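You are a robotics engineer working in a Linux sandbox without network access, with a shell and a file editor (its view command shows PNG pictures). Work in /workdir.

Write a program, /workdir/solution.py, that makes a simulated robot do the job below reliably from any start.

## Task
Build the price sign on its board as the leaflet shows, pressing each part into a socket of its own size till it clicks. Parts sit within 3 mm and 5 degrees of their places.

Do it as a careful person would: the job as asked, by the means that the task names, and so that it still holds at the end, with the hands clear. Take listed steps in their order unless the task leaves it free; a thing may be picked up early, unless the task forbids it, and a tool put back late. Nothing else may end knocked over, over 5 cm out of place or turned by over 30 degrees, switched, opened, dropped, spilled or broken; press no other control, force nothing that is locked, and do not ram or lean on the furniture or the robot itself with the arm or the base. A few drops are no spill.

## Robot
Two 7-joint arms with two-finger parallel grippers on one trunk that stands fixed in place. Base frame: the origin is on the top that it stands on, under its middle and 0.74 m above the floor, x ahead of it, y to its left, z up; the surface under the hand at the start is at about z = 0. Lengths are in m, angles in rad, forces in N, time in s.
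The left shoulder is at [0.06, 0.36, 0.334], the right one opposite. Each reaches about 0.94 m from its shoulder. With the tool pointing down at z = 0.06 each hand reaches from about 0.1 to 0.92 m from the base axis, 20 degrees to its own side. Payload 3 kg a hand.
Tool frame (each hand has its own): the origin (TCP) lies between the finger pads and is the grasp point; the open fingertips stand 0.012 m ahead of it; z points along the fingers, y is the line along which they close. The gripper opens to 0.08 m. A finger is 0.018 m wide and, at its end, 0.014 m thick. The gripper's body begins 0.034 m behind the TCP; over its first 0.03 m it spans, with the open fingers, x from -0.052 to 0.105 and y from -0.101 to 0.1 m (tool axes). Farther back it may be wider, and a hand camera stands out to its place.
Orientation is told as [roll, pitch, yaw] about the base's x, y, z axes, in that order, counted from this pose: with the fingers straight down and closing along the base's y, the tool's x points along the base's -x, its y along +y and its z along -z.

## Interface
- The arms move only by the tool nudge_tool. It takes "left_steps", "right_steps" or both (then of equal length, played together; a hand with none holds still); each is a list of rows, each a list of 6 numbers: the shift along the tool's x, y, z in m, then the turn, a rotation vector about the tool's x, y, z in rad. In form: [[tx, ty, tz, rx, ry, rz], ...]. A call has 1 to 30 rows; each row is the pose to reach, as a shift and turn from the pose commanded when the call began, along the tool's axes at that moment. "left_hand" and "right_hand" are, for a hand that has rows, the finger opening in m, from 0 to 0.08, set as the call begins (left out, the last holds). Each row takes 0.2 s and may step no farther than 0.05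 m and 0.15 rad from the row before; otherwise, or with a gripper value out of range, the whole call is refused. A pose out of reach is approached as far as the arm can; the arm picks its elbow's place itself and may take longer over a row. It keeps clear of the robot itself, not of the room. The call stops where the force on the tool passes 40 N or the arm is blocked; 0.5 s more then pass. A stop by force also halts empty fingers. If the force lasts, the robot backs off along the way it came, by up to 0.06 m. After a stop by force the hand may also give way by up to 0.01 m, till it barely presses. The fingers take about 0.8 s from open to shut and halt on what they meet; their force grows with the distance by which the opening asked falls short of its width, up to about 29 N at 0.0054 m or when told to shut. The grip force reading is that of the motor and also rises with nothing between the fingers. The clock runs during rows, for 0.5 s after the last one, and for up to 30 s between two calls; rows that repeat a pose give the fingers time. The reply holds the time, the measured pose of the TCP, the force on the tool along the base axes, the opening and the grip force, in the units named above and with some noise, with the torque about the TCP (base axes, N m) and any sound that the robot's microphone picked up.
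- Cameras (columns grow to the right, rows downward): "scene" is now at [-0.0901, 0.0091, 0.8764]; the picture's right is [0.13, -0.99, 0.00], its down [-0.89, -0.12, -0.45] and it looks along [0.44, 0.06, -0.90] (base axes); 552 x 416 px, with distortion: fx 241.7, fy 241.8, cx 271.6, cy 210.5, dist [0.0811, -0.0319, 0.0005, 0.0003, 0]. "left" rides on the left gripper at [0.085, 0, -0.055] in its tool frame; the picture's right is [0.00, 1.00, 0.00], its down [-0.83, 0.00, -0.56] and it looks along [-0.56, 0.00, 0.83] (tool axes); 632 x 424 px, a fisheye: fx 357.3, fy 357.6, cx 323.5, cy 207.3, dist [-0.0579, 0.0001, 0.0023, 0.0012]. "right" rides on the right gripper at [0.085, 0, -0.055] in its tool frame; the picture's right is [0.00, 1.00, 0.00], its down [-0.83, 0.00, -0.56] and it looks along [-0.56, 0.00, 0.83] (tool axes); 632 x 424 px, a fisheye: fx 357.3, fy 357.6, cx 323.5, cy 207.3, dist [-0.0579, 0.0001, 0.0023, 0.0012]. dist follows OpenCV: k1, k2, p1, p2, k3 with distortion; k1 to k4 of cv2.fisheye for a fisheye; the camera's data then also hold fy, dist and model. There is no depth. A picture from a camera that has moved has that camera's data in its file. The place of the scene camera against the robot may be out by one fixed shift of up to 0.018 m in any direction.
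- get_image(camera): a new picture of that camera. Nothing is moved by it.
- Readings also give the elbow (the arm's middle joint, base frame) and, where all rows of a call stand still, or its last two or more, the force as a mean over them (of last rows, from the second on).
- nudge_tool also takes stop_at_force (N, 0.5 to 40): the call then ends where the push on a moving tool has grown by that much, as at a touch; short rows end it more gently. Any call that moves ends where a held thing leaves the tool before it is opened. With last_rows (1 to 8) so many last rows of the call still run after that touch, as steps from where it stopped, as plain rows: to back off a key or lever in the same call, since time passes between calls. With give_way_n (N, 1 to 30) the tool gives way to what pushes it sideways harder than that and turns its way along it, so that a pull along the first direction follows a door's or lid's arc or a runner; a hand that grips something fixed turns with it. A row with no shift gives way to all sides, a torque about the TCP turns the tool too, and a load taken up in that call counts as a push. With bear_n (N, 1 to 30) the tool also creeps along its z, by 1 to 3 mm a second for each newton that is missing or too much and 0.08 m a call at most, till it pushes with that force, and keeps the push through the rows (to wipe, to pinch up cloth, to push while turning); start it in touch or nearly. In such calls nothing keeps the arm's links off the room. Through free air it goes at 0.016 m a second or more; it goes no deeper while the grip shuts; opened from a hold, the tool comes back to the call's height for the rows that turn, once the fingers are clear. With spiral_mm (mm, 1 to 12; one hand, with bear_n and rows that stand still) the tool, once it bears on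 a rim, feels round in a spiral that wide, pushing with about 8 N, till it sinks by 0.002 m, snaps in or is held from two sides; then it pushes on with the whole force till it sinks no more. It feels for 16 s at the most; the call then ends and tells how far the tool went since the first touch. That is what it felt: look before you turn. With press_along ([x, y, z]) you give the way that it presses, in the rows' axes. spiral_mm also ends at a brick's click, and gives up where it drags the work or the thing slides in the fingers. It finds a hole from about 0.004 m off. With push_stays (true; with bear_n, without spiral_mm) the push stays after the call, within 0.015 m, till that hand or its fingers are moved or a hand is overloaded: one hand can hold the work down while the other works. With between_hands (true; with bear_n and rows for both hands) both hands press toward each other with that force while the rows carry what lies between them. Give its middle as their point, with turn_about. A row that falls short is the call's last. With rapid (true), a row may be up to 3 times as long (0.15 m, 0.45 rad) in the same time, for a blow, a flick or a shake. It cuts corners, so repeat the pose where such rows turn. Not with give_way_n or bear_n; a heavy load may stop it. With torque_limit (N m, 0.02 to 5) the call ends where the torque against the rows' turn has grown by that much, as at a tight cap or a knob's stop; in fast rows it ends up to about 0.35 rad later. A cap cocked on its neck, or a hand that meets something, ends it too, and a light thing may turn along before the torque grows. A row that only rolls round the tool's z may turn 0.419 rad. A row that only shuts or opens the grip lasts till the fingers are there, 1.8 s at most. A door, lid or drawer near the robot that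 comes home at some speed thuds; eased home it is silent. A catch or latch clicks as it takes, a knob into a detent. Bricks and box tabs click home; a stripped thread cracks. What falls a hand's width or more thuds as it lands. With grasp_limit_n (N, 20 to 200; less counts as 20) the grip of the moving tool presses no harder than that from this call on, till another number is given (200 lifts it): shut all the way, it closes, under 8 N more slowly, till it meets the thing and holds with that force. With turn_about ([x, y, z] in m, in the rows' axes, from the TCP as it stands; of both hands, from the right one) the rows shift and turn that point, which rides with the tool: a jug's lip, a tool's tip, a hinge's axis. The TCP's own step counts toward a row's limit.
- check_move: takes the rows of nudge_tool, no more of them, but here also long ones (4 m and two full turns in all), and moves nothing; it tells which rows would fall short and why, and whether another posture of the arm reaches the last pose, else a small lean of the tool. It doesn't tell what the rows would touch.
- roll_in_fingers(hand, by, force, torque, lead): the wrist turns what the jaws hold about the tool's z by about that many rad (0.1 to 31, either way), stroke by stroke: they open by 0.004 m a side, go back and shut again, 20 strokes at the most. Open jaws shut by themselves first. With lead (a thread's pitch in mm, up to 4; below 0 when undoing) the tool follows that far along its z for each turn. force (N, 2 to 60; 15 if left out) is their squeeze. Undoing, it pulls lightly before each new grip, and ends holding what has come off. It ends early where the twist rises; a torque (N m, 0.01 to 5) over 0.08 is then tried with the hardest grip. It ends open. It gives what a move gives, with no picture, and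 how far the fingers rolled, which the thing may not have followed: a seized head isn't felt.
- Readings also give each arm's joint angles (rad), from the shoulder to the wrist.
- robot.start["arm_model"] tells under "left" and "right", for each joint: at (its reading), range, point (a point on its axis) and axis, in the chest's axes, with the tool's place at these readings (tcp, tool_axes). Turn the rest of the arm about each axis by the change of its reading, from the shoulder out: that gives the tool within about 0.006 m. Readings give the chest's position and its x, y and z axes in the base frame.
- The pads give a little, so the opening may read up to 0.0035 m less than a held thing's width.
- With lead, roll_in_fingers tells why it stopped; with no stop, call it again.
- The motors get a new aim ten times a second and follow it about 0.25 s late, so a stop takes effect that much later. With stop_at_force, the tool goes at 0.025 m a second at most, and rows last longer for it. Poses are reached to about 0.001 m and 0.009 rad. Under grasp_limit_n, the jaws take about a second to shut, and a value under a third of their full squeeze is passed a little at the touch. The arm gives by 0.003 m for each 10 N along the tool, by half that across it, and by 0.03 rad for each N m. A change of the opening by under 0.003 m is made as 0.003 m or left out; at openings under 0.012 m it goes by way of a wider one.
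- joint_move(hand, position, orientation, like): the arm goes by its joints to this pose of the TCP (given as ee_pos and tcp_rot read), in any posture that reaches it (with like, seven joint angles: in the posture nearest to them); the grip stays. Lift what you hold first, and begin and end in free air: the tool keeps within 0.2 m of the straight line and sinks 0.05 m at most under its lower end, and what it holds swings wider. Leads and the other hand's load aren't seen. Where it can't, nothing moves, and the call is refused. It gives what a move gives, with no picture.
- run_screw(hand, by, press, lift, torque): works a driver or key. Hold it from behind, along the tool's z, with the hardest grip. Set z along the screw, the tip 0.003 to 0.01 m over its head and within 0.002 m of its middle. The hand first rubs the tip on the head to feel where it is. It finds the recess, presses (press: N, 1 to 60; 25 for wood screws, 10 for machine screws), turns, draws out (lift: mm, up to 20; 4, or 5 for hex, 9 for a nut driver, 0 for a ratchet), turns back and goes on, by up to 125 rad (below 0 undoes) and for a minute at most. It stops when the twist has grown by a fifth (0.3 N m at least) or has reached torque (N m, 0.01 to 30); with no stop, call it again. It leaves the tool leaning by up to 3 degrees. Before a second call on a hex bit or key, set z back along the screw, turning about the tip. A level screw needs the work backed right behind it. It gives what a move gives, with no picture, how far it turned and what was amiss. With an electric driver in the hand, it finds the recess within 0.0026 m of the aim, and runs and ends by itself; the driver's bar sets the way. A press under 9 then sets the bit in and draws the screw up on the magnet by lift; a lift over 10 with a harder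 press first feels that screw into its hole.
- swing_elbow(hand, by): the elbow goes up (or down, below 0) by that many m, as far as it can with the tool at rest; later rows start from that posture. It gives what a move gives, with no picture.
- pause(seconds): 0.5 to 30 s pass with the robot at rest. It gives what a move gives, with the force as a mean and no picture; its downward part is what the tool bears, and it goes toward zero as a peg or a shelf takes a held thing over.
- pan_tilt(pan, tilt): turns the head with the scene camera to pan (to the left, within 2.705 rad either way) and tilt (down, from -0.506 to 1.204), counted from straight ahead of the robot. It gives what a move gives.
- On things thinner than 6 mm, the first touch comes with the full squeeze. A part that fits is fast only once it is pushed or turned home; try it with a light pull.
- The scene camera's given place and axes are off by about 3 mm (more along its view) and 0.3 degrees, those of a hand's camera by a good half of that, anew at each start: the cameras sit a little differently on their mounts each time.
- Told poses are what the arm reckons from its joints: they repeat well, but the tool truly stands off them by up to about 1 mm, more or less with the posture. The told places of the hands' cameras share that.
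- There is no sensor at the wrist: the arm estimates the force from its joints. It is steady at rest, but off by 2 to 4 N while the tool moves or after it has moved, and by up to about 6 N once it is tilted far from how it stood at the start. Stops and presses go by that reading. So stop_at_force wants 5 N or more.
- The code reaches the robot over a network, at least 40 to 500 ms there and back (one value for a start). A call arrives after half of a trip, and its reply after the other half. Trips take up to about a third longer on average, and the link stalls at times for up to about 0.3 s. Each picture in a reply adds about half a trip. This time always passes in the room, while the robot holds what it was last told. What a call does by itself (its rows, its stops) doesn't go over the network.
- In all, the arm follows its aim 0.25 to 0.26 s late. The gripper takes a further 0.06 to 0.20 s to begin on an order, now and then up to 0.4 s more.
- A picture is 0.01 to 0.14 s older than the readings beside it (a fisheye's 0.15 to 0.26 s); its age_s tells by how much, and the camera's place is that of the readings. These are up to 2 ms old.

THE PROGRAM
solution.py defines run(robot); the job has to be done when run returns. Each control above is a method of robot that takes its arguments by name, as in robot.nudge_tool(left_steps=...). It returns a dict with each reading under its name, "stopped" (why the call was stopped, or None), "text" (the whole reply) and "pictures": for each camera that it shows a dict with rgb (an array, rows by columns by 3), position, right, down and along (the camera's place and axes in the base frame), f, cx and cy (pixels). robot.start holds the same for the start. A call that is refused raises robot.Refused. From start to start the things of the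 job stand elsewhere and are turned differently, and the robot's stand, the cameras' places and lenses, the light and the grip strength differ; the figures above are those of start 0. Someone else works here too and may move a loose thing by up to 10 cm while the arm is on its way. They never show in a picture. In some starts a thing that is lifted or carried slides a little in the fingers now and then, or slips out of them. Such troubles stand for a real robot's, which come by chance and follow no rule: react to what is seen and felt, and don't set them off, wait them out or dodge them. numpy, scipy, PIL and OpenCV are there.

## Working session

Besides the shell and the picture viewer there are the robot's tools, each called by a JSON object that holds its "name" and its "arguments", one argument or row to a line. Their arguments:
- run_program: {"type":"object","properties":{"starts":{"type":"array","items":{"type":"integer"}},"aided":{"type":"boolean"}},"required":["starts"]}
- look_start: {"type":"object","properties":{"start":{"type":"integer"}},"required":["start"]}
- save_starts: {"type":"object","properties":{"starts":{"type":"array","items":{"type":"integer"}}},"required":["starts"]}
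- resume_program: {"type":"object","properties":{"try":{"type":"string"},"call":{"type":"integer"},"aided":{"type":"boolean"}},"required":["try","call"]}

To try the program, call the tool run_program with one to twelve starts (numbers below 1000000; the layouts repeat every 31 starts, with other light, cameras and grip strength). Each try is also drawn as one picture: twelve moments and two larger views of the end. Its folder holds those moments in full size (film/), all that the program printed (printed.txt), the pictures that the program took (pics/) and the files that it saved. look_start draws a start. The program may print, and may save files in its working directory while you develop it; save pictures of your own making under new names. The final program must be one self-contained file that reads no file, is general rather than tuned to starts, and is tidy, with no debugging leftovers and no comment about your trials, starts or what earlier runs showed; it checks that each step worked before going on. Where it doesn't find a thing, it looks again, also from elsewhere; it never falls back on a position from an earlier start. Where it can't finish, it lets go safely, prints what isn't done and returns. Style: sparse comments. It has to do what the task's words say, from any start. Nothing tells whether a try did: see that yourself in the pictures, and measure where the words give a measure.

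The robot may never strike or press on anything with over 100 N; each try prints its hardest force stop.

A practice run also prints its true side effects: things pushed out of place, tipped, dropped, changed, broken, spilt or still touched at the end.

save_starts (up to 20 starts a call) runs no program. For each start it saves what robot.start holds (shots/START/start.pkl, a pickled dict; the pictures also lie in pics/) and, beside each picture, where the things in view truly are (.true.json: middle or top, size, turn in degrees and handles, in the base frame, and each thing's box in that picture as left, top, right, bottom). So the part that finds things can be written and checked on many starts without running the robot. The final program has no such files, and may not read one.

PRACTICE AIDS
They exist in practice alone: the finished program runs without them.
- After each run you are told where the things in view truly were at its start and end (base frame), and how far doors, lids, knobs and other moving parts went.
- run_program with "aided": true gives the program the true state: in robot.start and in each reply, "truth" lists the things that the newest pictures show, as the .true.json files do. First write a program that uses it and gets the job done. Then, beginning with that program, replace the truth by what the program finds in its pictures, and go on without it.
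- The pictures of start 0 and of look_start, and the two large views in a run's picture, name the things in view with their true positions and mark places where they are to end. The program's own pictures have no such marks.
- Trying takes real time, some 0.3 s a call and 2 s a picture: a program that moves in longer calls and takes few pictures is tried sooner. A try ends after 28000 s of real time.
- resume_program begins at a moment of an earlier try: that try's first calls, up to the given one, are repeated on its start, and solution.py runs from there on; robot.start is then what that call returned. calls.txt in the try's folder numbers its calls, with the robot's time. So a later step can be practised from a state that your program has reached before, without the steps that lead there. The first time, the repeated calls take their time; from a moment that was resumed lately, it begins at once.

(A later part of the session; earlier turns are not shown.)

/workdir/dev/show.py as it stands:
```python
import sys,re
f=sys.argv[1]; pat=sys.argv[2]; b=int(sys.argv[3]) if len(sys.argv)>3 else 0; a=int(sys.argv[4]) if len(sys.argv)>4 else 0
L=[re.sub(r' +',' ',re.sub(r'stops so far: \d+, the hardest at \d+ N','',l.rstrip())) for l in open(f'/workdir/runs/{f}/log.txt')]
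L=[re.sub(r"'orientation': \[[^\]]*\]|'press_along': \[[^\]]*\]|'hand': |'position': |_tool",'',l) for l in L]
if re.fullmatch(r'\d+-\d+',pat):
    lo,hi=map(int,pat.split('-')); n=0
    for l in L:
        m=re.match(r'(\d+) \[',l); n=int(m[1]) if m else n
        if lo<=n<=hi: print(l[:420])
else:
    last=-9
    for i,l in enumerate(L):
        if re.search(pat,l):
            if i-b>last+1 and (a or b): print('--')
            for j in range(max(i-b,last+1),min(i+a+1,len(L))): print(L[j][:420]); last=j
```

```bash
cd /workdir; python3 dev/show.py 025_start11 547-554 | cut -c1-330; echo; grep -h "press_top" runs/025_start*/log.txt | sort | uniq -c; echo; awk '/^[0-9]+ \[/{n=$1} /INJECT|find_fallen.* [34] views|TROUBLE|press_top/{print n, $0}' runs/025_start25/log.txt | grep -v "# mount\|# pick\|# go\|# insert" | cut -c1-150 | sed -n 4,32p; python3 dev/show.py 025_start25 'press_top' 3 0 | head -12 | cut -c1-300
```

```text
547 [1342] joint_move {'left', [0.5462, 0.2614, 0.407], 'like': [-0.2, -0.2, 0.0, -2.1, 0.0, 1.9, -0.53], } -> t=938.5 p=[546.5 261.8 406.8] q=[-0.2 -0.2 -0. -2.1 0. 1.91 -0.53] F=[0.3, -0.1, 1.2] w=0.08 g=0.1
548 [1344] joint_move {'right', [0.4518, 0.094, 0.1582], 'like': [0.6, 0.47, 0.39, -1.92, -0.7, 2.11, -0.62], } -> t=940.5 p=[451.9 93.7 158. ] q=[ 0.59 0.47 0.39 -1.92 -0.7 2.12 -0.62] F=[0.9, 0.1, 0.2] w=0.0394 g=0.0
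549 [1345] joint_move {'right', [0.2743, 0.3561, 0.103], 'like': [0.89, 1.0, 0.58, -1.27, -0.57, 2.11, -0.05], } -> t=942.4 p=[274.1 356.8 103.2] q=[ 0.9 1. 0.56 -1.26 -0.55 2.11 -0.06] F=[1.4, 0.6, 0.0] w=0.0394 g=0.0
550 [1346] nudge {'right_steps': '3 rows to [0. 0. 0. 0. 0. 0.]', 'right_hand': 0.0} -> t=944.0 p=[274.2 356.6 103.1] q=[ 0.9 0.99 0.56 -1.26 -0.55 2.11 -0.06] F=[1.3, 0.3, 0.0] w=0.0 g=19.8
551 [1347] nudge {'right_steps': '2 rows to [ 0.49 0.01 39.1 -2. 0. 2.47]'} -> t=945.0 p=[273.8 355.6 64. ] q=[ 0.92 1.06 0.53 -1.25 -0.56 2.16 -0.05] F=[-0.8, 0.7, 1.3] w=0.0 g=19.1
552 [1350] nudge {'right_steps': '13 rows to [-0.51 -0.44 25. -2. 0. 2.47]', 'stop_at_force': 24} -> t=948.1 p=[275.2 356.7 49.1] q=[ 0.93 1.09 0.52 -1.23 -0.57 2.18 -0.04] F=[-2.8, -9.4, 19.1] w=0.0 g=19.3
553 [1351] nudge {'right_steps': '3 rows to [ -0.22 0.88 -54.1 -2.01 1.97 -9.01]'} -> t=949.3 p=[273.8 356.2 92.8] q=[ 0.91 1.01 0.55 -1.26 -0.54 2.12 -0.06] F=[0.2, 1.4, -0.6] w=0.0 g=19.6
 # press_top (0.0s) True
 # seating_grips (0.1s) left [1.25]
 # seating_grips (0.1s) right [0.99]
 # choose (0.1s) ==== left cost 1.14 long green bar/0 [503.49 95.98 6. ] 107 s=0.80 spot None
554 [1354] joint_move {'right', [0.5494, 0.0152, 0.1699], 'like': [0.53, 0.37, 0.11, -2.04, 0.1, 2.51, 0.09], } -> t=952.7 p=[549.3 16.2 169.8] q=[ 0.52 0.38 0.13 -2.04 0.09 2.51 0.09] F=[-0.9, -0.3, 1.6] w=0.0 g=19.4

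      7    # press_top (0.0s) False
     15    # press_top (0.0s) True

196    # INJECT long red bar [312.2 171.  100.7]
333    # INJECT long red bar [277.9 205.8  85.1]
347    # find_fallen (2.5s) 4 views long red bar/0 [276.08 198.53  34.14] 11 s=0.75 [ 11.09   7.03 -46.24] socket True
352    # press_top (0.0s) False
363    # find_fallen (3.9s) 4 views long red bar/1 [276.4  204.95  32.3 ] -169 s=0.79 [-169.31    2.82  -42.8 ] socket True
368    # press_top (0.0s) False
380    # find_fallen (3.1s) 4 views long red bar/1 [274.6  204.75  32.1 ] -173 s=0.83 [-172.77    4.68  -41.86] socket False
389    # rescue TROUBLE ('the fingers missed the fallen long red bar', array([0.27, 0.2 , 0.03]))
401    # find_fallen (3.1s) 4 views long red bar/1 [274.06 198.42  34.08] 10 s=0.67 [ 10.49   7.89 -43.52] socket True
408    # press_top (0.0s) False
419    # find_fallen (2.2s) 4 views long red bar/0 [275.91 206.63  32.81] -173 s=0.78 [-173.03    0.41  -50.92] socket True
424    # press_top (0.0s) False
436    # find_fallen (2.5s) 4 views long red bar/1 [276.25 202.92  32.92] 9 s=0.82 [ 9.11 -1.69 -7.46] socket True
442    # press_top (0.0s) False
454    # find_fallen (2.2s) 4 views long red bar/1 [275.23 199.75  33.97] 10 s=0.78 [  9.73   8.23 -42.72] socket True
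460    # press_top (0.0s) False
472    # find_fallen (2.8s) 4 views long red bar/1 [276.3  202.51  31.66] 5 s=0.81 [  4.63  -8.67 -15.76] socket True
478    # press_top (0.0s) False
490    # find_fallen (2.6s) 4 views long red bar/0 [275.44 207.11  32.23] -173 s=0.88 [-172.52   -1.08  -62.13] socket False
531    # INJECT short green bar [ 456.6 -113.6  144. ]
533    # hand_over TROUBLE ('the short green bar slipped out', array([ 0.46, -0.11,  0.  ]))
633    # INJECT short green bar [306.5  -2.5  86. ]
872    # INJECT blue driver [314.  -14.3  80.1]
898    # press_top (0.0s) True
946    # find_fallen (3.2s) 4 views yellow dot/0 [170.91 396.08   7.78] 63 s=0.78 [62.88 -2.93 79.39] socket False
966    # INJECT yellow dot [365.6 206.1  95. ]
968    # hand_over TROUBLE ('the yellow dot slipped out', array([0.37, 0.21, 0.  ]))
1061    # INJECT visor [453.3  63.9 101.6]
--
132 [433] nudge {'right_steps': '1 rows to [ 1.95 -0.01 14.31 -3.01 -3.99 6.59]'} -> t=279.3 p=[241.8 177.3 64. ] q=[ 0.26 0.89 0.99 -2.06 -1.06 2.31 -2.81] F=[-0.2, 0.1, 0.9] w=0.0 g=27.2
133 [437] nudge {'right_steps': '13 rows to [-0.14 -0.2 25. -3. -2. -1.41]', 'stop_at_force': 24} -> t=283.0 p=[241.8 177.7 48.9] q=[ 0.28 0.91 0.96 -2.05 -1.09 2.32 -2.8 ] F=[-0.6, 0.2, -0.3] w=0.0 g=27.2 stopped in row 13 (right hand): the force on the tool changed by as much as was asked; the com
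134 [438] nudge {'right_steps': '2 rows to [ -2.6 -0.27 -29.7 1.03 5.97 -10.01]'} -> t=284.2 p=[241.2 174.7 78.8] q=[ 0.23 0.85 1.02 -2.08 -1.04 2.3 -2.83] F=[1.7, 0.7, -1.7] w=0.0 g=27.3
 # press_top (0.0s) True
--
350 [949] nudge {'right_steps': '2 rows to [-0.88 0.1 39.3 -7. 0.01 1.78]'} -> t=701.0 p=[275.1 203.3 63.7] q=[ 0.92 0.6 0.28 -2. -0.29 2.57 1.38] F=[-0.2, -1.4, 0.7] w=0.0 g=27.0
351 [952] nudge {'right_steps': '13 rows to [ 0.26 0.07 24.7 7. -2. -0.23]', 'stop_at_force': 24} -> t=704.6 p=[276.7 209.4 55.1] q=[ 0.94 0.63 0.27 -1.98 -0.31 2.6 1.4 ] F=[1.0, -0.6, 3.0] w=0.0 g=27.0 stopped in row 13 (right hand): the force on the tool changed by as much as was asked; the comman
352 [954] nudge {'right_steps': '3 rows to [ 2.32 -4.83 -48.32 24.02 11.98 4.06]'} -> t=706.1 p=[273.5 203.3 102.5] q=[ 0.91 0.52 0.31 -2.01 -0.26 2.49 1.37] F=[-1.0, -0.8, 0.6] w=0.0 g=27.6
 # press_top (0.0s) False
--
366 [996] nudge {'right_steps': '2 rows to [-0.11 -0.15 38.5 -5.01 4.99 -3.28]'} -> t=737.4 p=[274.7 203.3 64.3] q=[ 0.73 0.65 0.48 -1.99 -0.48 2.53 1.51] F=[0.0, -1.2, 0.2] w=0.0 g=27.1
```

```bash
cd /workdir; grep -h REFUSED runs/025_start*/log.txt | sed 's/.*} //' | sed 's/[-0-9.]\+/N/g' | cut -c1-200 | sort | uniq -c | sort -rn | head; for n in 9 11; do awk '/^[0-9]+ \[/{n=$1} /REFUSED/{printf "%s ", n}' runs/025_start$n/log.txt; echo; done; python3 dev/show.py 025_start11 675-677 | cut -c1-260 | head -14
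```

```text
    151 it found no way there; nothing moved
26 55 165 167 273 273 294 295 295 296 297 298 299 300 301 302 303 304 305 305 306 307 308 309 310 311 312 313 314 315 316 317 331 332 333 334 335 336 337 338 339 340 341 342 343 344 345 346 346 347 348 349 350 351 352 353 354 355 356 357 374 375 
179 180 315 335 361 362 649 650 651 652 652 653 654 655 656 657 658 659 660 661 662 663 664 665 666 667 668 669 670 671 672 673 674 675 676 677 681 682 683 684 694 695 697 697 699 
675 [1599] joint_move {'right', [0.2518, 0.2157, 0.0905], 'like': [1.23, 0.52, 0.03, -2.03, -0.1, 2.59, 0.71], } -> t=1141.7 p=[251.7 216.1 90.7] q=[ 1.22 0.52 0.03 -2.04 -0.1 2.6 0.72] F=[0.7, 1.4, 0.2] w=0.0482 g=0.0
REFUSED joint_move {'right', [0.1761, 0.1907, 0.0695], 'like': [1.67, 0.51, -0.29, -2.16, 0.28, 2.63, 0.47], } it found no way there; nothing moved
676 [1600] joint_move {'right', [0.2104, 0.2035, 0.0758], 'like': [1.45, 0.51, -0.13, -2.1, 0.09, 2.61, 0.59], } -> t=1142.9 p=[210.2 203.3 75.4] q=[ 1.42 0.51 -0.1 -2.1 0.07 2.62 0.6 ] F=[0.6, 0.8, 0.9] w=0.0482 g=0.0
REFUSED joint_move {'right', [0.1761, 0.1907, 0.0695], 'like': [1.67, 0.51, -0.29, -2.16, 0.28, 2.63, 0.47], } it found no way there; nothing moved
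677 [1601] joint_move {'right', [0.1923, 0.1964, 0.071], 'like': [1.54, 0.51, -0.2, -2.13, 0.18, 2.62, 0.54], } -> t=1143.9 p=[191.7 196.3 71. ] q=[ 1.54 0.51 -0.19 -2.13 0.17 2.63 0.55] F=[-0.1, 0.9, 0.2] w=0.0482 g=0.0
REFUSED joint_move {'right', [0.1761, 0.1907, 0.0695], 'like': [1.67, 0.51, -0.29, -2.16, 0.28, 2.63, 0.47], } it found no way there; nothing moved
 # go TROUBLE ('the right arm found no way',)
 # pick TROUBLE ('the right arm found no way',)
 # mount TROUBLE ('the right arm found no way',)
 # seating_grips (0.0s) left [1.31]
 # seating_grips (0.0s) right [1.57]
 # choose (0.1s) ==== left cost 3.75 long green bar/0 [186.42 199.39 6. ] 130 s=0.68 spot None
```

```bash
cd /workdir; wc -l src/*; cat src/h_job.py
```

```text
    73 src/a_head.py
    80 src/b_shape.py
   161 src/c_cam.py
   112 src/d_things.py
   222 src/d_vision.py
   133 src/d_world.py
    81 src/d_y_traces.py
   113 src/e_arm.py
   137 src/f_plan.py
   105 src/f_plan2.py
   152 src/g_hand.py
   669 src/h_job.py
  2038 total


# ---------------------------------------------------------------- the job

Plan = namedtuple('Plan', 'cost arm part ways spot')


class Job:
    def __init__(self, robot):
        self.robot, self.bench = robot, Bench()
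        self.arms = left, right = Arm(robot, 'left'), Arm(robot, 'right')
        left.other, right.other = right, left
        self.rng, self.whim = np.random.default_rng(0), 0.0
        self.board_shift, self.board_lost = np.zeros(3), False

    def noise(self, size=None):
        """Grows with each failure, so that another way is tried."""
        return self.whim * self.rng.random(size)

    # ---- getting about

    def go(self, arm, ways):
        """Bring the arm into one of these postures; returns its tag."""
        air = self.bench.airspace()
        self.withdraw(arm, air)
        cost = ways.cost + self.noise(len(ways.Q))
        goal = body(arm.chain, ways.Q[(cost + effort(ways.Q, arm.q)).argmin()], arm.skin())
        for margin in (0.07, 9):
            if arm.other.load is None and self.room(arm.other, arm.other.q, goal)[0] < margin:
                self.park(arm.other, goal)
            index = arm.travel(ways.Q, cost, air, self.bench.fence)
            if index is not None:
                return ways.tags[index]
        raise Trouble(f'the {arm.side} arm found no way')

    @staticmethod
    def room(arm, Q, goal):
        return gaps_between(arm.chain.balls(Q)[:, FRAME > 1], RADIUS[FRAME > 1], np.vstack(goal))

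    def withdraw(self, arm, air):
        hand, other = arm.skin(), arm.other.body()
        here = np.c_[apply(arm.T, hand[:, :3]), hand[:, 3]]
        if gaps_between(here[None, :, :3], hand[:, 3], other.hand)[0] < 0.005:
            arm.slide(arm.T @ pose([0, 0, -0.04]))
        elif air.hand_gap([arm.T], hand)[0] < 0 and arm.T[2, 3] < 0.09:
            arm.slide(above(arm.T))

    def park(self, arm, goal):
        air = self.bench.airspace()
        self.withdraw(arm, air)
        Q = np.array([[arm.chain.sign * a, lean, 0, lean - 1.9, 0, 1.9, np.clip(arm.q[6], -1.5, 1.5)]
                      for a in np.arange(-0.2, 2.7, 0.4) for lean in (-0.6, -0.2)])
        room = self.room(arm, Q, goal)
        cost = 15 * np.maximum(0.18 - room, 0) + 100 * np.maximum(0.05 - room, 0) + 0.3 * abs(abs(Q[:, 0]) - 0.9)
        arm.travel(Q, cost - cost.min() + self.noise(len(Q)), air, self.bench.fence)

    def look(self, at, height=0.42, slant=(0, 0), arms=None):
        """A view of this point from a hand's camera, or None."""
        air = self.bench.airspace()
        for arm in arms or sorted(self.arms, key=lambda a: abs(a.chain.base[1] - at[1])):
            options = []
            for lean, side in [(0, 0)] + list(itertools.product((0.25, 0.55), np.arange(6) * np.pi / 3)):
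                offset = lean * np.array([np.cos(side), np.sin(side)])
                eye, extra = at + height * np.r_[offset, 1], 3 * np.linalg.norm(offset - slant) + 2 * self.noise()
                for roll in np.arange(8) * np.pi / 4:
                    T = aimed(eye, at - eye, [np.sin(roll), np.cos(roll), 0]) @ inv(LENS)
                    if air.hand_gap([T], skin(0.08))[0] > 0.02:
                        Q, cost = postures(arm.chain, [T], air, arm.other.stump())
                        options.append((Q, cost + extra + 0.7 * abs(np.sin(roll)), None))
            ways = gather(options)
            if ways is not None:
                try:
                    self.go(arm, ways)
                except Dropped:
                    raise
                except Trouble:
                    continue
                if arm.load is None:
                    arm.jaws(0.08)
                return arm.view()
        return None

    # ---- finding things

    def survey(self):
        bench, head = self.bench, View(self.robot.start['pictures']['scene'])
        gaze = head.ground([head.size / 2])[0, 1]
        for arm in self.arms:
            arm.rise(max(0.38 - arm.T[2, 3], 0))
        views = []
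        for lines in ((0.42, 0.14, -0.14, -0.42), (-0.7, -0.28, 0, 0.28, 0.7)):
            for i, y in enumerate(lines):
                views += [self.look(np.array([x, gaze + y, 0])) for x in (0.15, 0.45)[::(-1) ** i]]
            views = [v for v in views if v is not None]
            area = [-0.06, gaze - max(lines) - 0.2], [0.76, gaze + max(lines) + 0.2]
            if bench.find_board(views, chart(*area, 3 * MM, RIM)):
                score, leaflet = find_leaflet(views, chart(*area, 2 * MM, 0.0), bench.board)
                if score > 0.45:
                    break
        else:
            raise Trouble('the board and its leaflet were not found')
        bench.leaflet, bench.edge, bench.stands = leaflet, find_edge(views, leaflet), find_stands(views, leaflet)
        for view in views:
            bench.note(view, view.ground([view.size / 2])[0], 0.27)
        for arm, x, y in itertools.product(self.arms, (0.3, 0.4, 0.2), (0.2, 0.35)):
            if not arm.calibrated:
                self.look(np.array([x, arm.chain.sign * y, 0]), arms=[arm])

    def examine(self, at, height=0.3, slant=(0, 0)):
        at = np.array([at[0], at[1], 0])
        view = self.look(at, height, slant)
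        if view is not None:
            if self.bench.on_board(at, 0.15) and self.check_board(view) is None and self.board_lost:
                self.find_board_again()
            self.bench.note(view, at, 0.7 * height)
        return view

    def check_board(self, view, others=()):
        """The board's pose as this view has it, or None."""
        f = self.bench.fit_board(view, self.bench.board, others)
        self.board_lost = f.score < 0.35 and f.count > 250
        if f.score < 0.6 or f.count < 100:
            return None
        self.bench.board = aimed([*f.T[:2, 3], RIM], UP, f.T[:3, 0])
        return f.T

    def find_board_again(self, arms=None):
        centre, views = self.bench.board[:3, 3] * [1, 1, 0], []
        for y in (0, 0.12, -0.12):
            views += filter(None, [self.look(centre + [0, y, 0], arms=arms)])
            if views and (self.check_board(views[-1]) is not None
                          or self.bench.find_board(views, chart(centre[:2] - 0.3, centre[:2] + 0.3, 3 * MM, RIM))):
                return
        raise Trouble('the board was not found again')

    def search(self, kind, near, limit):
        """Look here, then at up to so many places more, till every wanted part of this kind is known."""
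        bench, trust = self.bench, 0.5 + 0.1 * self.whim
        board = bench.board[:3, 3]
        places = [np.array([x, bench.leaflet[1, 3] + y, 0]) for x in (0.12, 0.31, 0.5) for y in (-0.44, -0.22, 0, 0.22, 0.44)]
        places = sorted(places + [board], key=lambda p: distance(p, near) - 0.15 * (p is board))
        for at in [near] + places[:limit]:
            view = self.examine(at + [*(self.noise(2) - self.whim / 2) * 0.04, 0])
            if view and bench.lacks(kind, trust):
                suspect = bench.find_fallen(kind, [view], trust, self.rng)[0]
                if suspect and suspect.score > 0.1 or at is board and kind.finned:
                    self.investigate(kind, middle(suspect) if suspect and suspect.score > 0.1 else at, trust)
            if not bench.lacks(kind, trust):
                break

    def investigate(self, kind, at, trust):
        """Look at a place from all round, and deal with a part of this kind that lies askew there."""
        bench, height = self.bench, 0.26 if kind.finned else 0.22
        views = [self.examine(at, height, 0.55 * side) for side in CIRCLE[::4]]
        if any(views) and bench.lacks(kind, trust):
            part, socket = bench.find_fallen(kind, list(filter(None, views)), trust, self.rng)
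            if socket is not None:
                self.press_in(kind, socket)
            elif part and part.score > (0.06 - 0.015 * self.whim if kind.finned else 0.2):
                self.rescue(part)

    # ---- choosing a way

    def ways_to_take(self, arm, part, grips, clutter, then=None):
        """Ways to come down with one of these grips and, if a move is given, to go on by it."""
        options, best = [], np.inf
        for grip in sorted(grips, key=lambda g: g.cost):
            if best < grip.cost + 0.2 or len(options) > 11:
                break
            T = part.T @ grip.G
            Q, cost = approach(arm, [above(T), T] + ([] if then is None else [then @ T]), grip.gape, clutter)
            if len(Q):
                options.append((Q, cost + grip.cost, grip))
                best = min(best, cost.min() + grip.cost)
        return gather(options)

    def takes(self, part, grips, clutter, then=None):
        """Each arm that gets at the part with its ways, the better first."""
        takes = [(arm, self.ways_to_take(arm, part, grips, clutter, then)) for arm in self.arms]
        return sorted(((a, w) for a, w in takes if w is not None), key=lambda t: t[1].cost.min() + self.noise())

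    @staticmethod
    def ways_to_seat(arm, kind, grip, board, sockets, clutter):
        options = []
        for socket, turn in itertools.product(sockets, kind.turns):
            T = board @ socket @ turn @ grip.G
            options.append((*approach(arm, [shifted(T, UP * 0.045), T], parting(grip), clutter), (socket, turn)))
        return gather(options)

    def seating_grips(self, arm, kind, board, sockets, clutter):
        """The grips with which this arm reaches one of these sockets, each with that cost added."""
        grips, out = head_grips(kind), []
        for pair in zip(grips[::2], grips[1::2]):
            if any(g.cost < pair[0].cost + 0.5 and g.width == kind.waist for g in out):
                break
            ways = self.ways_to_seat(arm, kind, pair[0], board, sockets, clutter)
            if ways is not None:
                out += [g._replace(cost=g.cost + ways.cost.min()) for g in pair]
        return out

    def direct(self, part, seating, clutter):
        """Plans that bring a part into a socket without putting it down."""
        attitude, plans = part.kind.attitude(part.T), []
        for arm in self.arms:
            grips = seating[arm]
            if attitude != UPRIGHT:
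                then = [g.cost for g in seating[arm.other] if g.width == part.kind.waist]
                grips = [g._replace(cost=g.cost + min(then)) for g in foot_grips(part.kind, attitude) if then]
            ways = self.ways_to_take(arm, part, grips, clutter)
            if ways is not None:
                plans.append(Plan(ways.cost.min() + self.noise(), arm, part, ways, None))
        return plans

    def spots(self, kind, rest, near, without=None):
        """Poses on free table, the nearest first."""
        bench = self.bench
        x, y, _ = bench.leaflet[:3, 3]
        grid = chart([0.18, y - 0.5], [x - 0.06, y + 0.5], 0.03, 0.0).reshape(-1, 3)
        room = bench.low_things(without).gap(grid[:, None] + [0, 0, 0.012], np.zeros(1))
        cost = np.linalg.norm(grid - near * [1, 1, 0], axis=1) + 8 * np.maximum(kind.length / 2 + 0.035 - room, 0)
        cost += 3 * sum(np.maximum(abs(np.linalg.norm(grid - a.chain.base, axis=1) - 0.5) - 0.18, 0) for a in self.arms)
        chosen = []
        for i in np.argsort(cost + 0.1 * self.noise(len(grid))):
            if room[i] > kind.length / 2 + 0.008 and len(chosen) < 8 and all(distance(grid[i], p) > 0.05 for p in chosen):
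                chosen.append(grid[i])
        return [pose(p) @ spin('z', yaw) @ rest for p in chosen for yaw in np.arange(8) * np.pi / 4]

    @staticmethod
    def ways_to_set_down(arm, T, grip, clutter):
        return gather([(*approach(arm, [above(T @ grip.G), T @ grip.G], grip.gape, clutter), T)])

    @staticmethod
    def shifting_grips(part, clutter):
        kind, attitude = part.kind, part.kind.attitude(part.T)
        grips = head_grips(kind) if attitude == UPRIGHT else foot_grips(kind, attitude)
        others = pinches(part, clutter)
        if kind.finned:
            others = others + plate_grips(part) if attitude == LYING else []
        return grips + [g._replace(cost=g.cost + 0.5) for g in others]

    def detour(self, part, seating, clutter):
        """A plan that carries a part to where a direct plan exists."""
        kind = part.kind
        for arm, ways in self.takes(part, self.shifting_grips(part, clutter), clutter):
            grip = ways.tags[(ways.cost + self.noise(len(ways.cost))).argmin()]
            own = np.array([tag is grip for tag in ways.tags])
            plans = []
            for spot in self.spots(kind, kind.rests[kind.attitude(part.T)], middle(part), part):
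                down = self.ways_to_set_down(arm, spot, grip, clutter)
                then = [] if down is None else self.direct(Part(kind, spot, 1), seating, clutter)
                if then:
                    cost = 1 + ways.cost.min() + down.cost.min() + min(p.cost for p in then)
                    plans.append(Plan(cost, arm, part, gather([(ways.Q[own], ways.cost[own], grip)]), spot))
                if len(plans) == 4:
                    break
            if plans:
                return [min(plans, key=lambda p: p.cost)]
        return []

    def choose(self, kind, seating):
        parts, plans = self.bench.stock(kind), []
        for planner, give, easy in ((self.direct, 0, 4.5), (self.detour, 0, 9), (self.detour, GIVE / 2, 12), (self.detour, GIVE, 0)):
            plans += [p for part in parts for p in planner(part, seating, self.bench.clutter(part, give))]
            if any(p.cost < easy for p in plans):
                break
        if not plans:
            raise Trouble(f'no hand gets at the {kind.name}', middle(parts[self.rng.integers(len(parts))]))
        return min(plans, key=lambda p: p.cost)

    # ---- making room

    def hardship(self, board, limit=np.inf):
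        """How hard the free sockets are to reach with the board at this pose, counted up to a limit."""
        bench = copy.copy(self.bench)
        bench.board, bench.loose, total = board, [], 0.0
        clutter = bench.clutter()
        for kind, socket in sorted(((k, S) for k in KINDS for S in bench.free_sockets(k)), key=lambda s: (board @ s[1])[0, 3]):
            grips = [g for arm in self.arms for g in self.seating_grips(arm, kind, board, [socket], clutter) if g.width == kind.waist]
            total += max(min((g.cost for g in grips), default=12) - 1.8, 0)
            if total > limit:
                break
        return total

    def roomier_board(self):
        """The small shift of the board, as x, y and turn from where it was found, that best frees its sockets."""
        bench, walls = self.bench, Clutter(self.bench.furniture(), floor=-1.0)
        edge = np.vstack([np.linspace(a, b, 12) for a, b, _, _ in PLATE.edges()])
< truncated lines 302-386 >
...ps = pinches(part, clutter, np.arange(-0.003, 0.7 * kind.height, 0.003), (0.02, 0.012, 0.006))
            takes = self.takes(part, grips + plate_grips(part), clutter)
            if takes:
                break
        else:
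            raise Trouble(f'no hand gets at the fallen {kind.name}', middle(part))
        arm, ways = takes[0]
        grip = self.go(arm, ways)
        start, goal = arm.T, part.T @ grip.G
        arm.snags.append(start)
        arm.jaws(grip.gape)
        arm.slide(goal, stop_at_force=7)
        if apart(arm.T, goal) < 3 * MM:
            arm.grasp(grip.width)
            if arm.opening > 2.5 * MM and arm.slide(shifted(arm.T, UP * 0.008), stop_at_force=6):
                arm.load = Held(kind, inv(grip.G), grip._replace(width=arm.opening, gape=max(grip.gape, arm.opening + 0.012)))
            else:
                arm.jaws(grip.gape)
        arm.slide(start)
        if arm.load is None:
            raise Trouble(f'the fingers missed the fallen {kind.name}', middle(part))
        self.set_down(arm, self.spots(kind, kind.resting(arm.held_at), middle(part)))

    def press_in(self, kind, socket):
        """Press home a part that has come to stand in its socket."""
        bench = self.bench
        part = Part(kind, bench.board @ socket, 1)
        grips = [Grip(aimed([0, 0, kind.height + 0.012], -UP, side), 0, 0, 0) for side in np.c_[CIRCLE[::4], np.zeros(4)]]
        for arm, ways in self.takes(part, grips, bench.clutter())[:1]:
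            self.go(arm, ways)
            if self.press_top(arm, kind, socket):
                return bench.seat(kind, socket)
        raise Trouble(f'the {kind.name} could not be pressed home', middle(part))

    def set_down(self, arm, spots):
        """Lay the load at the first of these poses that can be reached."""
        kind, T, grip = arm.load
        clutter, held = self.bench.clutter(), grip._replace(G=inv(T))
        for spot in spots:
            sunk = Clutter([]).hand_gap([spot @ held.G], skin(grip.gape))[0]
            spot = shifted(spot, UP * (max(-sunk, 0) + 0.5 * MM))
            ways = self.ways_to_set_down(arm, spot, held, clutter)
            if ways is not None:
                self.go(arm, ways)
                arm.slide(spot @ held.G, stop_at_force=8)
                part = Part(kind, kind.put(arm.held_at), 0.3)
                arm.release(grip.gape)
                arm.slide(above(arm.T))
                self.bench.add(part)
                self.bench.note(arm.view(), middle(part), 0.11)
                return
        raise Trouble(f'there is no place for the {kind.name}')

    def free_hands(self):
        for arm in self.arms:
            if arm.load is not None:
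                kind = arm.load.kind
                rest = min((r @ t for r in kind.rests for t in kind.turns), key=lambda r: (r @ inv(arm.load.T))[2, 2])
                self.set_down(arm, self.spots(kind, rest, arm.T[:3, 3]))

    def meetings(self, giver, grips):
        """Ways for the giver to hold out its load; each tag holds the ways for the other hand to come for it."""
        bench, taker, air = self.bench, giver.other, self.bench.airspace()
        kind, G = giver.load.kind, inv(giver.load.T)
        turn = max(kind.turns[::len(kind.turns) // 2], key=lambda t: apply(t @ G, [0.085, 0, -0.1])[1])
        between = (giver.T[:3, 3] + bench.board[:3, 3]) / 2
        places = list(itertools.product((0.28, 0.35, 0.42), np.arange(-0.3, 0.41, 0.1), (0.125, 0.2), (-0.7, 0, 0.7), (0.55, 0.9, 1.57)))
        prior = np.array([2 * distance(np.array([x, y, 0]), between) + 8 * z + 0.7 * bench.on_board(np.array([x, y, 0]), 0.05)
                          + 0.5 * (roll > 1) + 0.5 * self.rng.random() for x, y, z, _, roll in places])
        prior -= 12 * np.minimum(bench.fence(np.array(places)[:, :3]) - 0.03, 0)
        options = []
        for i in np.argsort(prior):
            x, y, z, yaw, roll = places[i]
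            W = pose([x, y, z]) @ spin('z', yaw + np.pi * (giver.side == 'right')) @ spin('x', roll) @ turn
            if air.hand_gap([W @ G], giver.skin())[0] < 0.018:
                continue
            Q, cost = postures(giver.chain, [W @ G], air, taker.stump())
            if len(Q):
                best = (cost + effort(Q, giver.q)).argmin()
                takes = self.ways_to_receive(taker, kind, W, grips, air, body(giver.chain, Q[best], giver.skin()))
                if takes is not None:
                    near = effort(Q, Q[best]) < 0.3
                    options.append((Q[near], cost[near] + prior[i] + (takes.cost + 0.5 * effort(takes.Q, taker.q)).min(), None))
            if len(options) == 10:
                break
        return gather(options)

    def ways_to_receive(self, taker, kind, T, grips, air, giver):
        options = []
        for grip in grips:
            end = T @ grip.G
            poses = [end @ pose([0, 0, -kind.height - 0.02]), end @ pose([0, 0, 0.004])]
            if air.hand_gap(poses, skin(grip.gape)).min() > 0.015:
                Q, cost = postures(taker.chain, poses, air, giver)
                dark = kind.finned and self.bench.behind((poses[0] @ LENS)[:3, 3], apply(T, kind.shape.V))
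                options.append((Q, cost + grip.cost + 5 * dark, grip))
        return gather(options)

    def hand_over(self, giver, grips):
        taker, kind = giver.other, giver.load.kind
        grips = [g._replace(gape=g.width + 0.02) for g in grips if g.width == kind.waist]
        ways = self.meetings(giver, grips)
        if ways is not None:
            self.go(giver, ways)
            ways = self.ways_to_receive(taker, kind, giver.held_at, grips, self.bench.airspace(), giver.body())
        if ways is None:
            raise Trouble('the hands cannot meet')
        taker.jaws(grips[0].gape)
        grip = self.go(taker, ways)
        start = taker.T
        for _ in range(3):
            view, offer = taker.view(), giver.held_at
            if self.stands_out(view, kind, offer):
                f = locate(view, kind, offer, giver.T, [2 * MM, 2 * MM, 2 * MM, 0.03, 0.04, 0.03])
                if turned(f.T, offer) > 0.4 or f.score < 0.4:
                    break
                offer = f.T
            goal = offer @ grip.G
            if taker.slide(goal @ pose([0, 0, -kind.height])) and taker.slide(goal, stop_at_force=12) and taker.grasp(grip.width):
                taker.load = Held(kind, inv(grip.G), grip)
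                giver.release(min(kind.foot[0] + 0.012, 0.08))
                taker.slide(taker.T @ pose([0, 0, -0.04]))
                return
            taker.jaws(grip.gape)
            taker.slide(start)
        raise Trouble(f'the {kind.name} could not be handed over')

    def stands_out(self, view, kind, T):
        return not kind.finned or self.bench.behind(view.eye, apply(T, kind.shape.V)) == 0

    def check_load(self, arm, view, backdrop=()):
        """Measure how the load sits in the fingers, if this view shows it."""
        kind = arm.load.kind
        if self.stands_out(view, kind, arm.held_at):
            f = locate(view, kind, arm.held_at, arm.T, [1.5 * MM, 0.3 * MM, 1.5 * MM, 0.01, 0.04, 0.01], backdrop)
            if f.score > 0.5 and f.count > 30:
                arm.load = arm.load._replace(T=inv(arm.T) @ f.T)

    def inspect_load(self, arm):
        """Hold the load over bare table and measure it there."""
        bench, air, options = self.bench, self.bench.airspace(), []
        V = apply(arm.load.T, arm.load.kind.shape.V)
        for spot in self.spots(arm.load.kind, pose(R=DOWN), bench.board[:3, 3]):
            T = shifted(spot, UP * 0.1)
            T = shifted(T, (spot[:3, 3] - apply(T, [-0.07, 0, 0.1])))
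            if bench.behind((T @ LENS)[:3, 3], apply(T, V)) == 0 and air.hand_gap([T], arm.skin())[0] > 0.018:
                options.append((*postures(arm.chain, [T], air, arm.other.stump()), None))
        ways = gather(options)
        if ways is not None:
            self.go(arm, ways)
            self.check_load(arm, arm.view())

    def sight(self, arm, socket):
        """The socket's pose and the load's, both from one picture."""
        view = arm.view()
        board = self.check_board(view, arm.load.kind.shape.at(arm.held_at))
        if board is None:
            return None
        self.check_load(arm, view, [PLATE.moved(board)])
        return aimed(apply(board, socket[:3, 3]), UP, (board @ socket)[:3, 0])

    def insert(self, arm):
        bench, kind = self.bench, arm.load.kind
        for attempt in range(5):
            if kind.finned:
                self.inspect_load(arm)
            grip = arm.load.grip._replace(G=inv(arm.load.T))
            ways = self.ways_to_seat(arm, kind, grip, bench.board, bench.free_sockets(kind), bench.clutter())
            if ways is None:
                break
            socket, turn = self.go(arm, ways)
            start, seat = arm.T, self.sight(arm, socket @ turn)
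            if seat is None:
                self.find_board_again([arm])
                continue
            if apart(shifted(seat, UP * 0.045), arm.held_at) > 0.02 or turned(seat, arm.held_at) > 0.3:
                continue
            arm.slide(shifted(seat, UP * 0.032) @ inv(arm.load.T))
            arm.slide(shifted(seat, UP * 0.01) @ inv(arm.load.T), stop_at_force=12)
            seat = self.sight(arm, socket @ turn)
            if seat is not None and apart(seat, arm.held_at) < 0.016 and self.press_home(arm, seat, attempt):
                arm.release(parting(grip))
                arm.rise(0.045)
                return self.confirm(arm, kind, socket)
            arm.snags.append(start)
            arm.rise(0.04)
        raise Trouble(f'the {kind.name} did not go into its socket')

    @staticmethod
    def press_home(arm, seat, attempt):
        """Push the load into the socket below it; tells whether it went in."""
        def sunk():
            return (inv(seat) @ arm.held_at)[2, 3] < 2.5 * MM

        arm.clicked = False
        if not arm.slide(shifted(seat, UP * 0.0075) @ inv(arm.load.T)):
            return False
        arm.bear(25, spiral_mm=3 + attempt)
        if not arm.clicked and (inv(seat) @ arm.held_at)[2, 3] < 4.5 * MM:
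            arm.slide(shifted(arm.T, UP * -0.007), stop_at_force=22)
        return arm.clicked or sunk() and (attempt > 1 or not arm.load.kind.finned)

    def proud(self, view, kind, socket):
        """How far a part stands above its seat: infinite if it isn't there, None if the view doesn't tell."""
        board = self.bench.fit_board(view, self.bench.board, kind.shape.at(self.bench.board @ socket))
        if kind.finned or board.score < 0.6:
            return None
        seat = board.T @ socket
        f = fit(view, kind.shape, seat, [0.3 * MM, 0.3 * MM, 3 * MM, 0.03, 0.03, 0.02], view.solids + [PLATE.moved(board.T)])
        off = untwist(inv(seat) @ f.T)
        return None if f.count < 25 else off[2] if f.score > 0.45 and np.hypot(*off[:2]) < 2 * MM else np.inf

    def press_top(self, arm, kind, socket):
        """Press on a part in its socket with shut fingers; tells whether it clicked or is as low as it should be."""
        seat, start = self.bench.board @ socket, arm.T
        tool = min((seat @ spin('z', k * np.pi / 2) @ pose(R=DOWN) for k in range(4)), key=lambda T: turned(T, start))
        tool, arm.clicked = shifted(tool, UP * (kind.height + 0.012)), False
        arm.jaws(0.0)
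        arm.slide(shifted(tool, UP * 0.016))
        arm.slide(shifted(tool, UP * -0.009), speed=0.01, stop_at_force=24)
        low = abs(arm.T[2, 3] - tool[2, 3]) < 1.2 * MM
        arm.slide(start)
        return arm.clicked or low

    def confirm(self, arm, kind, socket):
        """See that the part is home; if it isn't, press on its top."""
        proud = self.proud(arm.view(), kind, socket)
        home = arm.clicked and (proud is None or proud < 1.5 * MM)
        if not (home or (arm.clicked or proud != np.inf) and any(self.press_top(arm, kind, socket) for _ in range(2))):
            raise Trouble(f'the {kind.name} is not in its socket', (self.bench.board @ socket)[:3, 3])
        self.bench.seat(kind, socket)

    # ---- the whole

    def mount(self, kind):
        """Bring one part of this kind nearer to its socket, or into it."""
        bench = self.bench
        seating = {arm: self.seating_grips(arm, kind, bench.board, bench.free_sockets(kind), bench.clutter()) for arm in self.arms}
        if not any(g.cost < 5 and g.width == kind.waist for grips in seating.values() for g in grips):
            shift = self.roomier_board()
            if shift is not None and self.shift_board(shift):
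                return
        _, arm, part, ways, spot = self.choose(kind, seating)
        self.pick(arm, part, ways)
        if spot is not None:
            return self.set_down(arm, [spot])
        if kind.attitude(part.T) != UPRIGHT:
            self.hand_over(arm, seating[arm.other])
            arm = arm.other
        self.insert(arm)

    def build(self, kind):
        bench, failures, near = self.bench, 0, None
        while bench.free_sockets(kind) and failures < 12:
            wanted, self.whim = len(bench.free_sockets(kind)), min(0.4 * max(failures - 2, 0), 2.0)
            try:
                self.free_hands()
                if near is not None or not bench.stock(kind):
                    limit = 5 if bench.stock(kind) and failures < 4 else 16
                    self.search(kind, bench.board[:3, 3] if near is None else near, limit)
                    near = None
                if bench.stock(kind):
                    self.mount(kind)
                elif len(bench.free_sockets(kind)) == wanted:
                    failures += 2
                    raise Trouble(f'no {kind.name} was found')
            except Trouble as trouble:
                print('Trying again:', trouble.args[0])
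                near = trouble.args[1] if len(trouble.args) > 1 else near
            failures = 0 if len(bench.free_sockets(kind)) < wanted else failures + 1

    def finish(self):
        """Put down what is held and draw both arms back."""
        for _ in range(3):
            try:
                self.free_hands()
            except Trouble as trouble:
                print('Trying again:', trouble.args[0])
                self.whim += 1
        for arm in self.arms:
            if arm.load is not None:
                arm.slide(shifted(arm.T, UP * -arm.T[2, 3]), stop_at_force=6)
                arm.release(arm.load.grip.gape)
                arm.rise(0.06)
            self.park(arm, arm.other.body())


def run(robot):
    job = Job(robot)
    try:
        job.survey()
        for kind in KINDS:
            job.build(kind)
    except Trouble as trouble:
        print(trouble.args[0])
    job.finish()
    missing = [f'{len(job.bench.free_sockets(k))} x {k.name}' for k in KINDS if job.bench.free_sockets(k)]
    print('Not done: ' + ', '.join(missing) if missing else 'The sign is built.')
```

```bash
cd /workdir; sed -n 298,390p src/h_job.py
```

```text
    def shift_board(self, shift):
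        """Take the board by the rim of a socket near its middle and slide it; tells whether a hand got at it."""
        bench, step = self.bench, shift - self.board_shift
        handle, clutter = Part(None, bench.board @ HANDLE, 1), bench.clutter()
        grips = [g for g in rim_grips() if clutter.hand_gap([handle.T @ g.G], skin(g.gape))[0] > 0]
        for arm, ways in self.takes(handle, grips, Clutter(bench.furniture()), nudged(bench.board, step) @ inv(bench.board)):
            grip = self.go(arm, ways)
            arm.jaws(grip.gape)
            board = self.check_board(arm.view())
            if board is None or apart(board @ HANDLE, handle.T) > 0.015:
                raise Trouble('the board is not where it was', handle.T[:3, 3])
            self.take(arm, pose(apply(board, HANDLE[:3, 3]), (bench.board @ HANDLE)[:3, :3]) @ grip.G, grip, 'board')
            board, hold = bench.board, inv(bench.board) @ shifted(arm.T, UP * 2.5 * MM)
            arm.slide(board @ hold)
            arm.slide(*[nudged(board, k * step) @ hold for k in np.linspace(0, 1, 13)[1:]], stop_at_force=25)
            arm.rise(-1.5 * MM)
            bench.board = aimed([*(arm.T @ inv(hold))[:2, 3], RIM], UP, (arm.T @ inv(hold))[:3, 0])
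            arm.release(grip.gape)
            arm.slide(above(arm.T))
            self.examine(bench.board[:3, 3], 0.34)
            self.board_shift += [*(bench.board - board)[:2, 3], untwist(inv(board) @ bench.board)[5]]
            return True
        return False

    # ---- handling a part

    def come_over(self, arm, part, ways):
        """Hover over a part and look at it again; returns the part as it is now and the grip."""
        bench, kind, place = self.bench, part.kind, middle(part)
        grip = self.go(arm, ways)
        arm.jaws(grip.gape)
        view = arm.view()
        if bench.on_board(place, 0.1) and self.check_board(view) is None and self.board_lost:
            raise Trouble('the board is not where it was', bench.board[:3, 3])
        seen = [p for p in bench.note(view, place, 0.11) if p.kind is kind and distance(middle(p), place) < 0.015]
        if not seen:
            arm.snags.append(arm.T)
            bench.forget(*[p for p in bench.loose if distance(middle(p), place) < 0.01 and p.kind is kind])
            raise Trouble(f'the {kind.name} is not where it was', place)
        bench.add(seen[0])
        T = kind.like(seen[0].T, part.T)
        planned, gap = (bench.clutter(seen[0]).hand_gap([S @ grip.G], skin(grip.gape))[0] for S in (part.T, T))
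        if turned(T, part.T) > 0.25 or gap < np.clip(planned, -GIVE, 0) - 3 * MM:
            raise Trouble(f'the {kind.name} lies otherwise than it seemed')
        return seen[0], T @ grip.G, grip

    @staticmethod
    def take(arm, goal, grip, name):
        """Come down from above and shut the fingers on a thing."""
        start = arm.T
        arrived = arm.slide(goal @ pose([0, 0, -0.035])) and arm.slide(goal, stop_at_force=12)
        if arrived and apart(arm.T, goal) > 0.8 * MM:
            arm.slide(goal)
        if not (arrived and arm.grasp(grip.width)):
            arm.snags.append(start)
            arm.jaws(grip.gape)
            arm.slide(start)
            raise Trouble(f'the fingers missed the {name}', goal[:3, 3])

    def pick(self, arm, part, ways):
        part, goal, grip = self.come_over(arm, part, ways)
        self.take(arm, goal, grip, part.kind.name)
        self.bench.forget(part)
        arm.load = Held(part.kind, inv(grip.G), grip)
        arm.slide(shifted(goal, UP * 0.01), above(goal))

    def rescue(self, part):
        """Lift a part that lies askew and lay it on free table."""
        bench, kind = self.bench, part.kind
        bench.forget(*[p for p in bench.loose if distance(middle(p), middle(part)) < 0.015 and p.kind.colour == kind.colour])
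        bench.strays = [s for s in bench.strays if distance(s.V.mean(0), middle(part)) > kind.length / 2 + 0.015]
        for give in (0, GIVE / 2, GIVE):
            clutter = bench.clutter(give=give)
            grips = pinches(part, clutter, np.arange(-0.003, 0.7 * kind.height, 0.003), (0.02, 0.012, 0.006))
            takes = self.takes(part, grips + plate_grips(part), clutter)
            if takes:
                break
        else:
            raise Trouble(f'no hand gets at the fallen {kind.name}', middle(part))
        arm, ways = takes[0]
        grip = self.go(arm, ways)
        start, goal = arm.T, part.T @ grip.G
        arm.snags.append(start)
        arm.jaws(grip.gape)
        arm.slide(goal, stop_at_force=7)
        if apart(arm.T, goal) < 3 * MM:
            arm.grasp(grip.width)
            if arm.opening > 2.5 * MM and arm.slide(shifted(arm.T, UP * 0.008), stop_at_force=6):
                arm.load = Held(kind, inv(grip.G), grip._replace(width=arm.opening, gape=max(grip.gape, arm.opening + 0.012)))
            else:
                arm.jaws(grip.gape)
        arm.slide(start)
```

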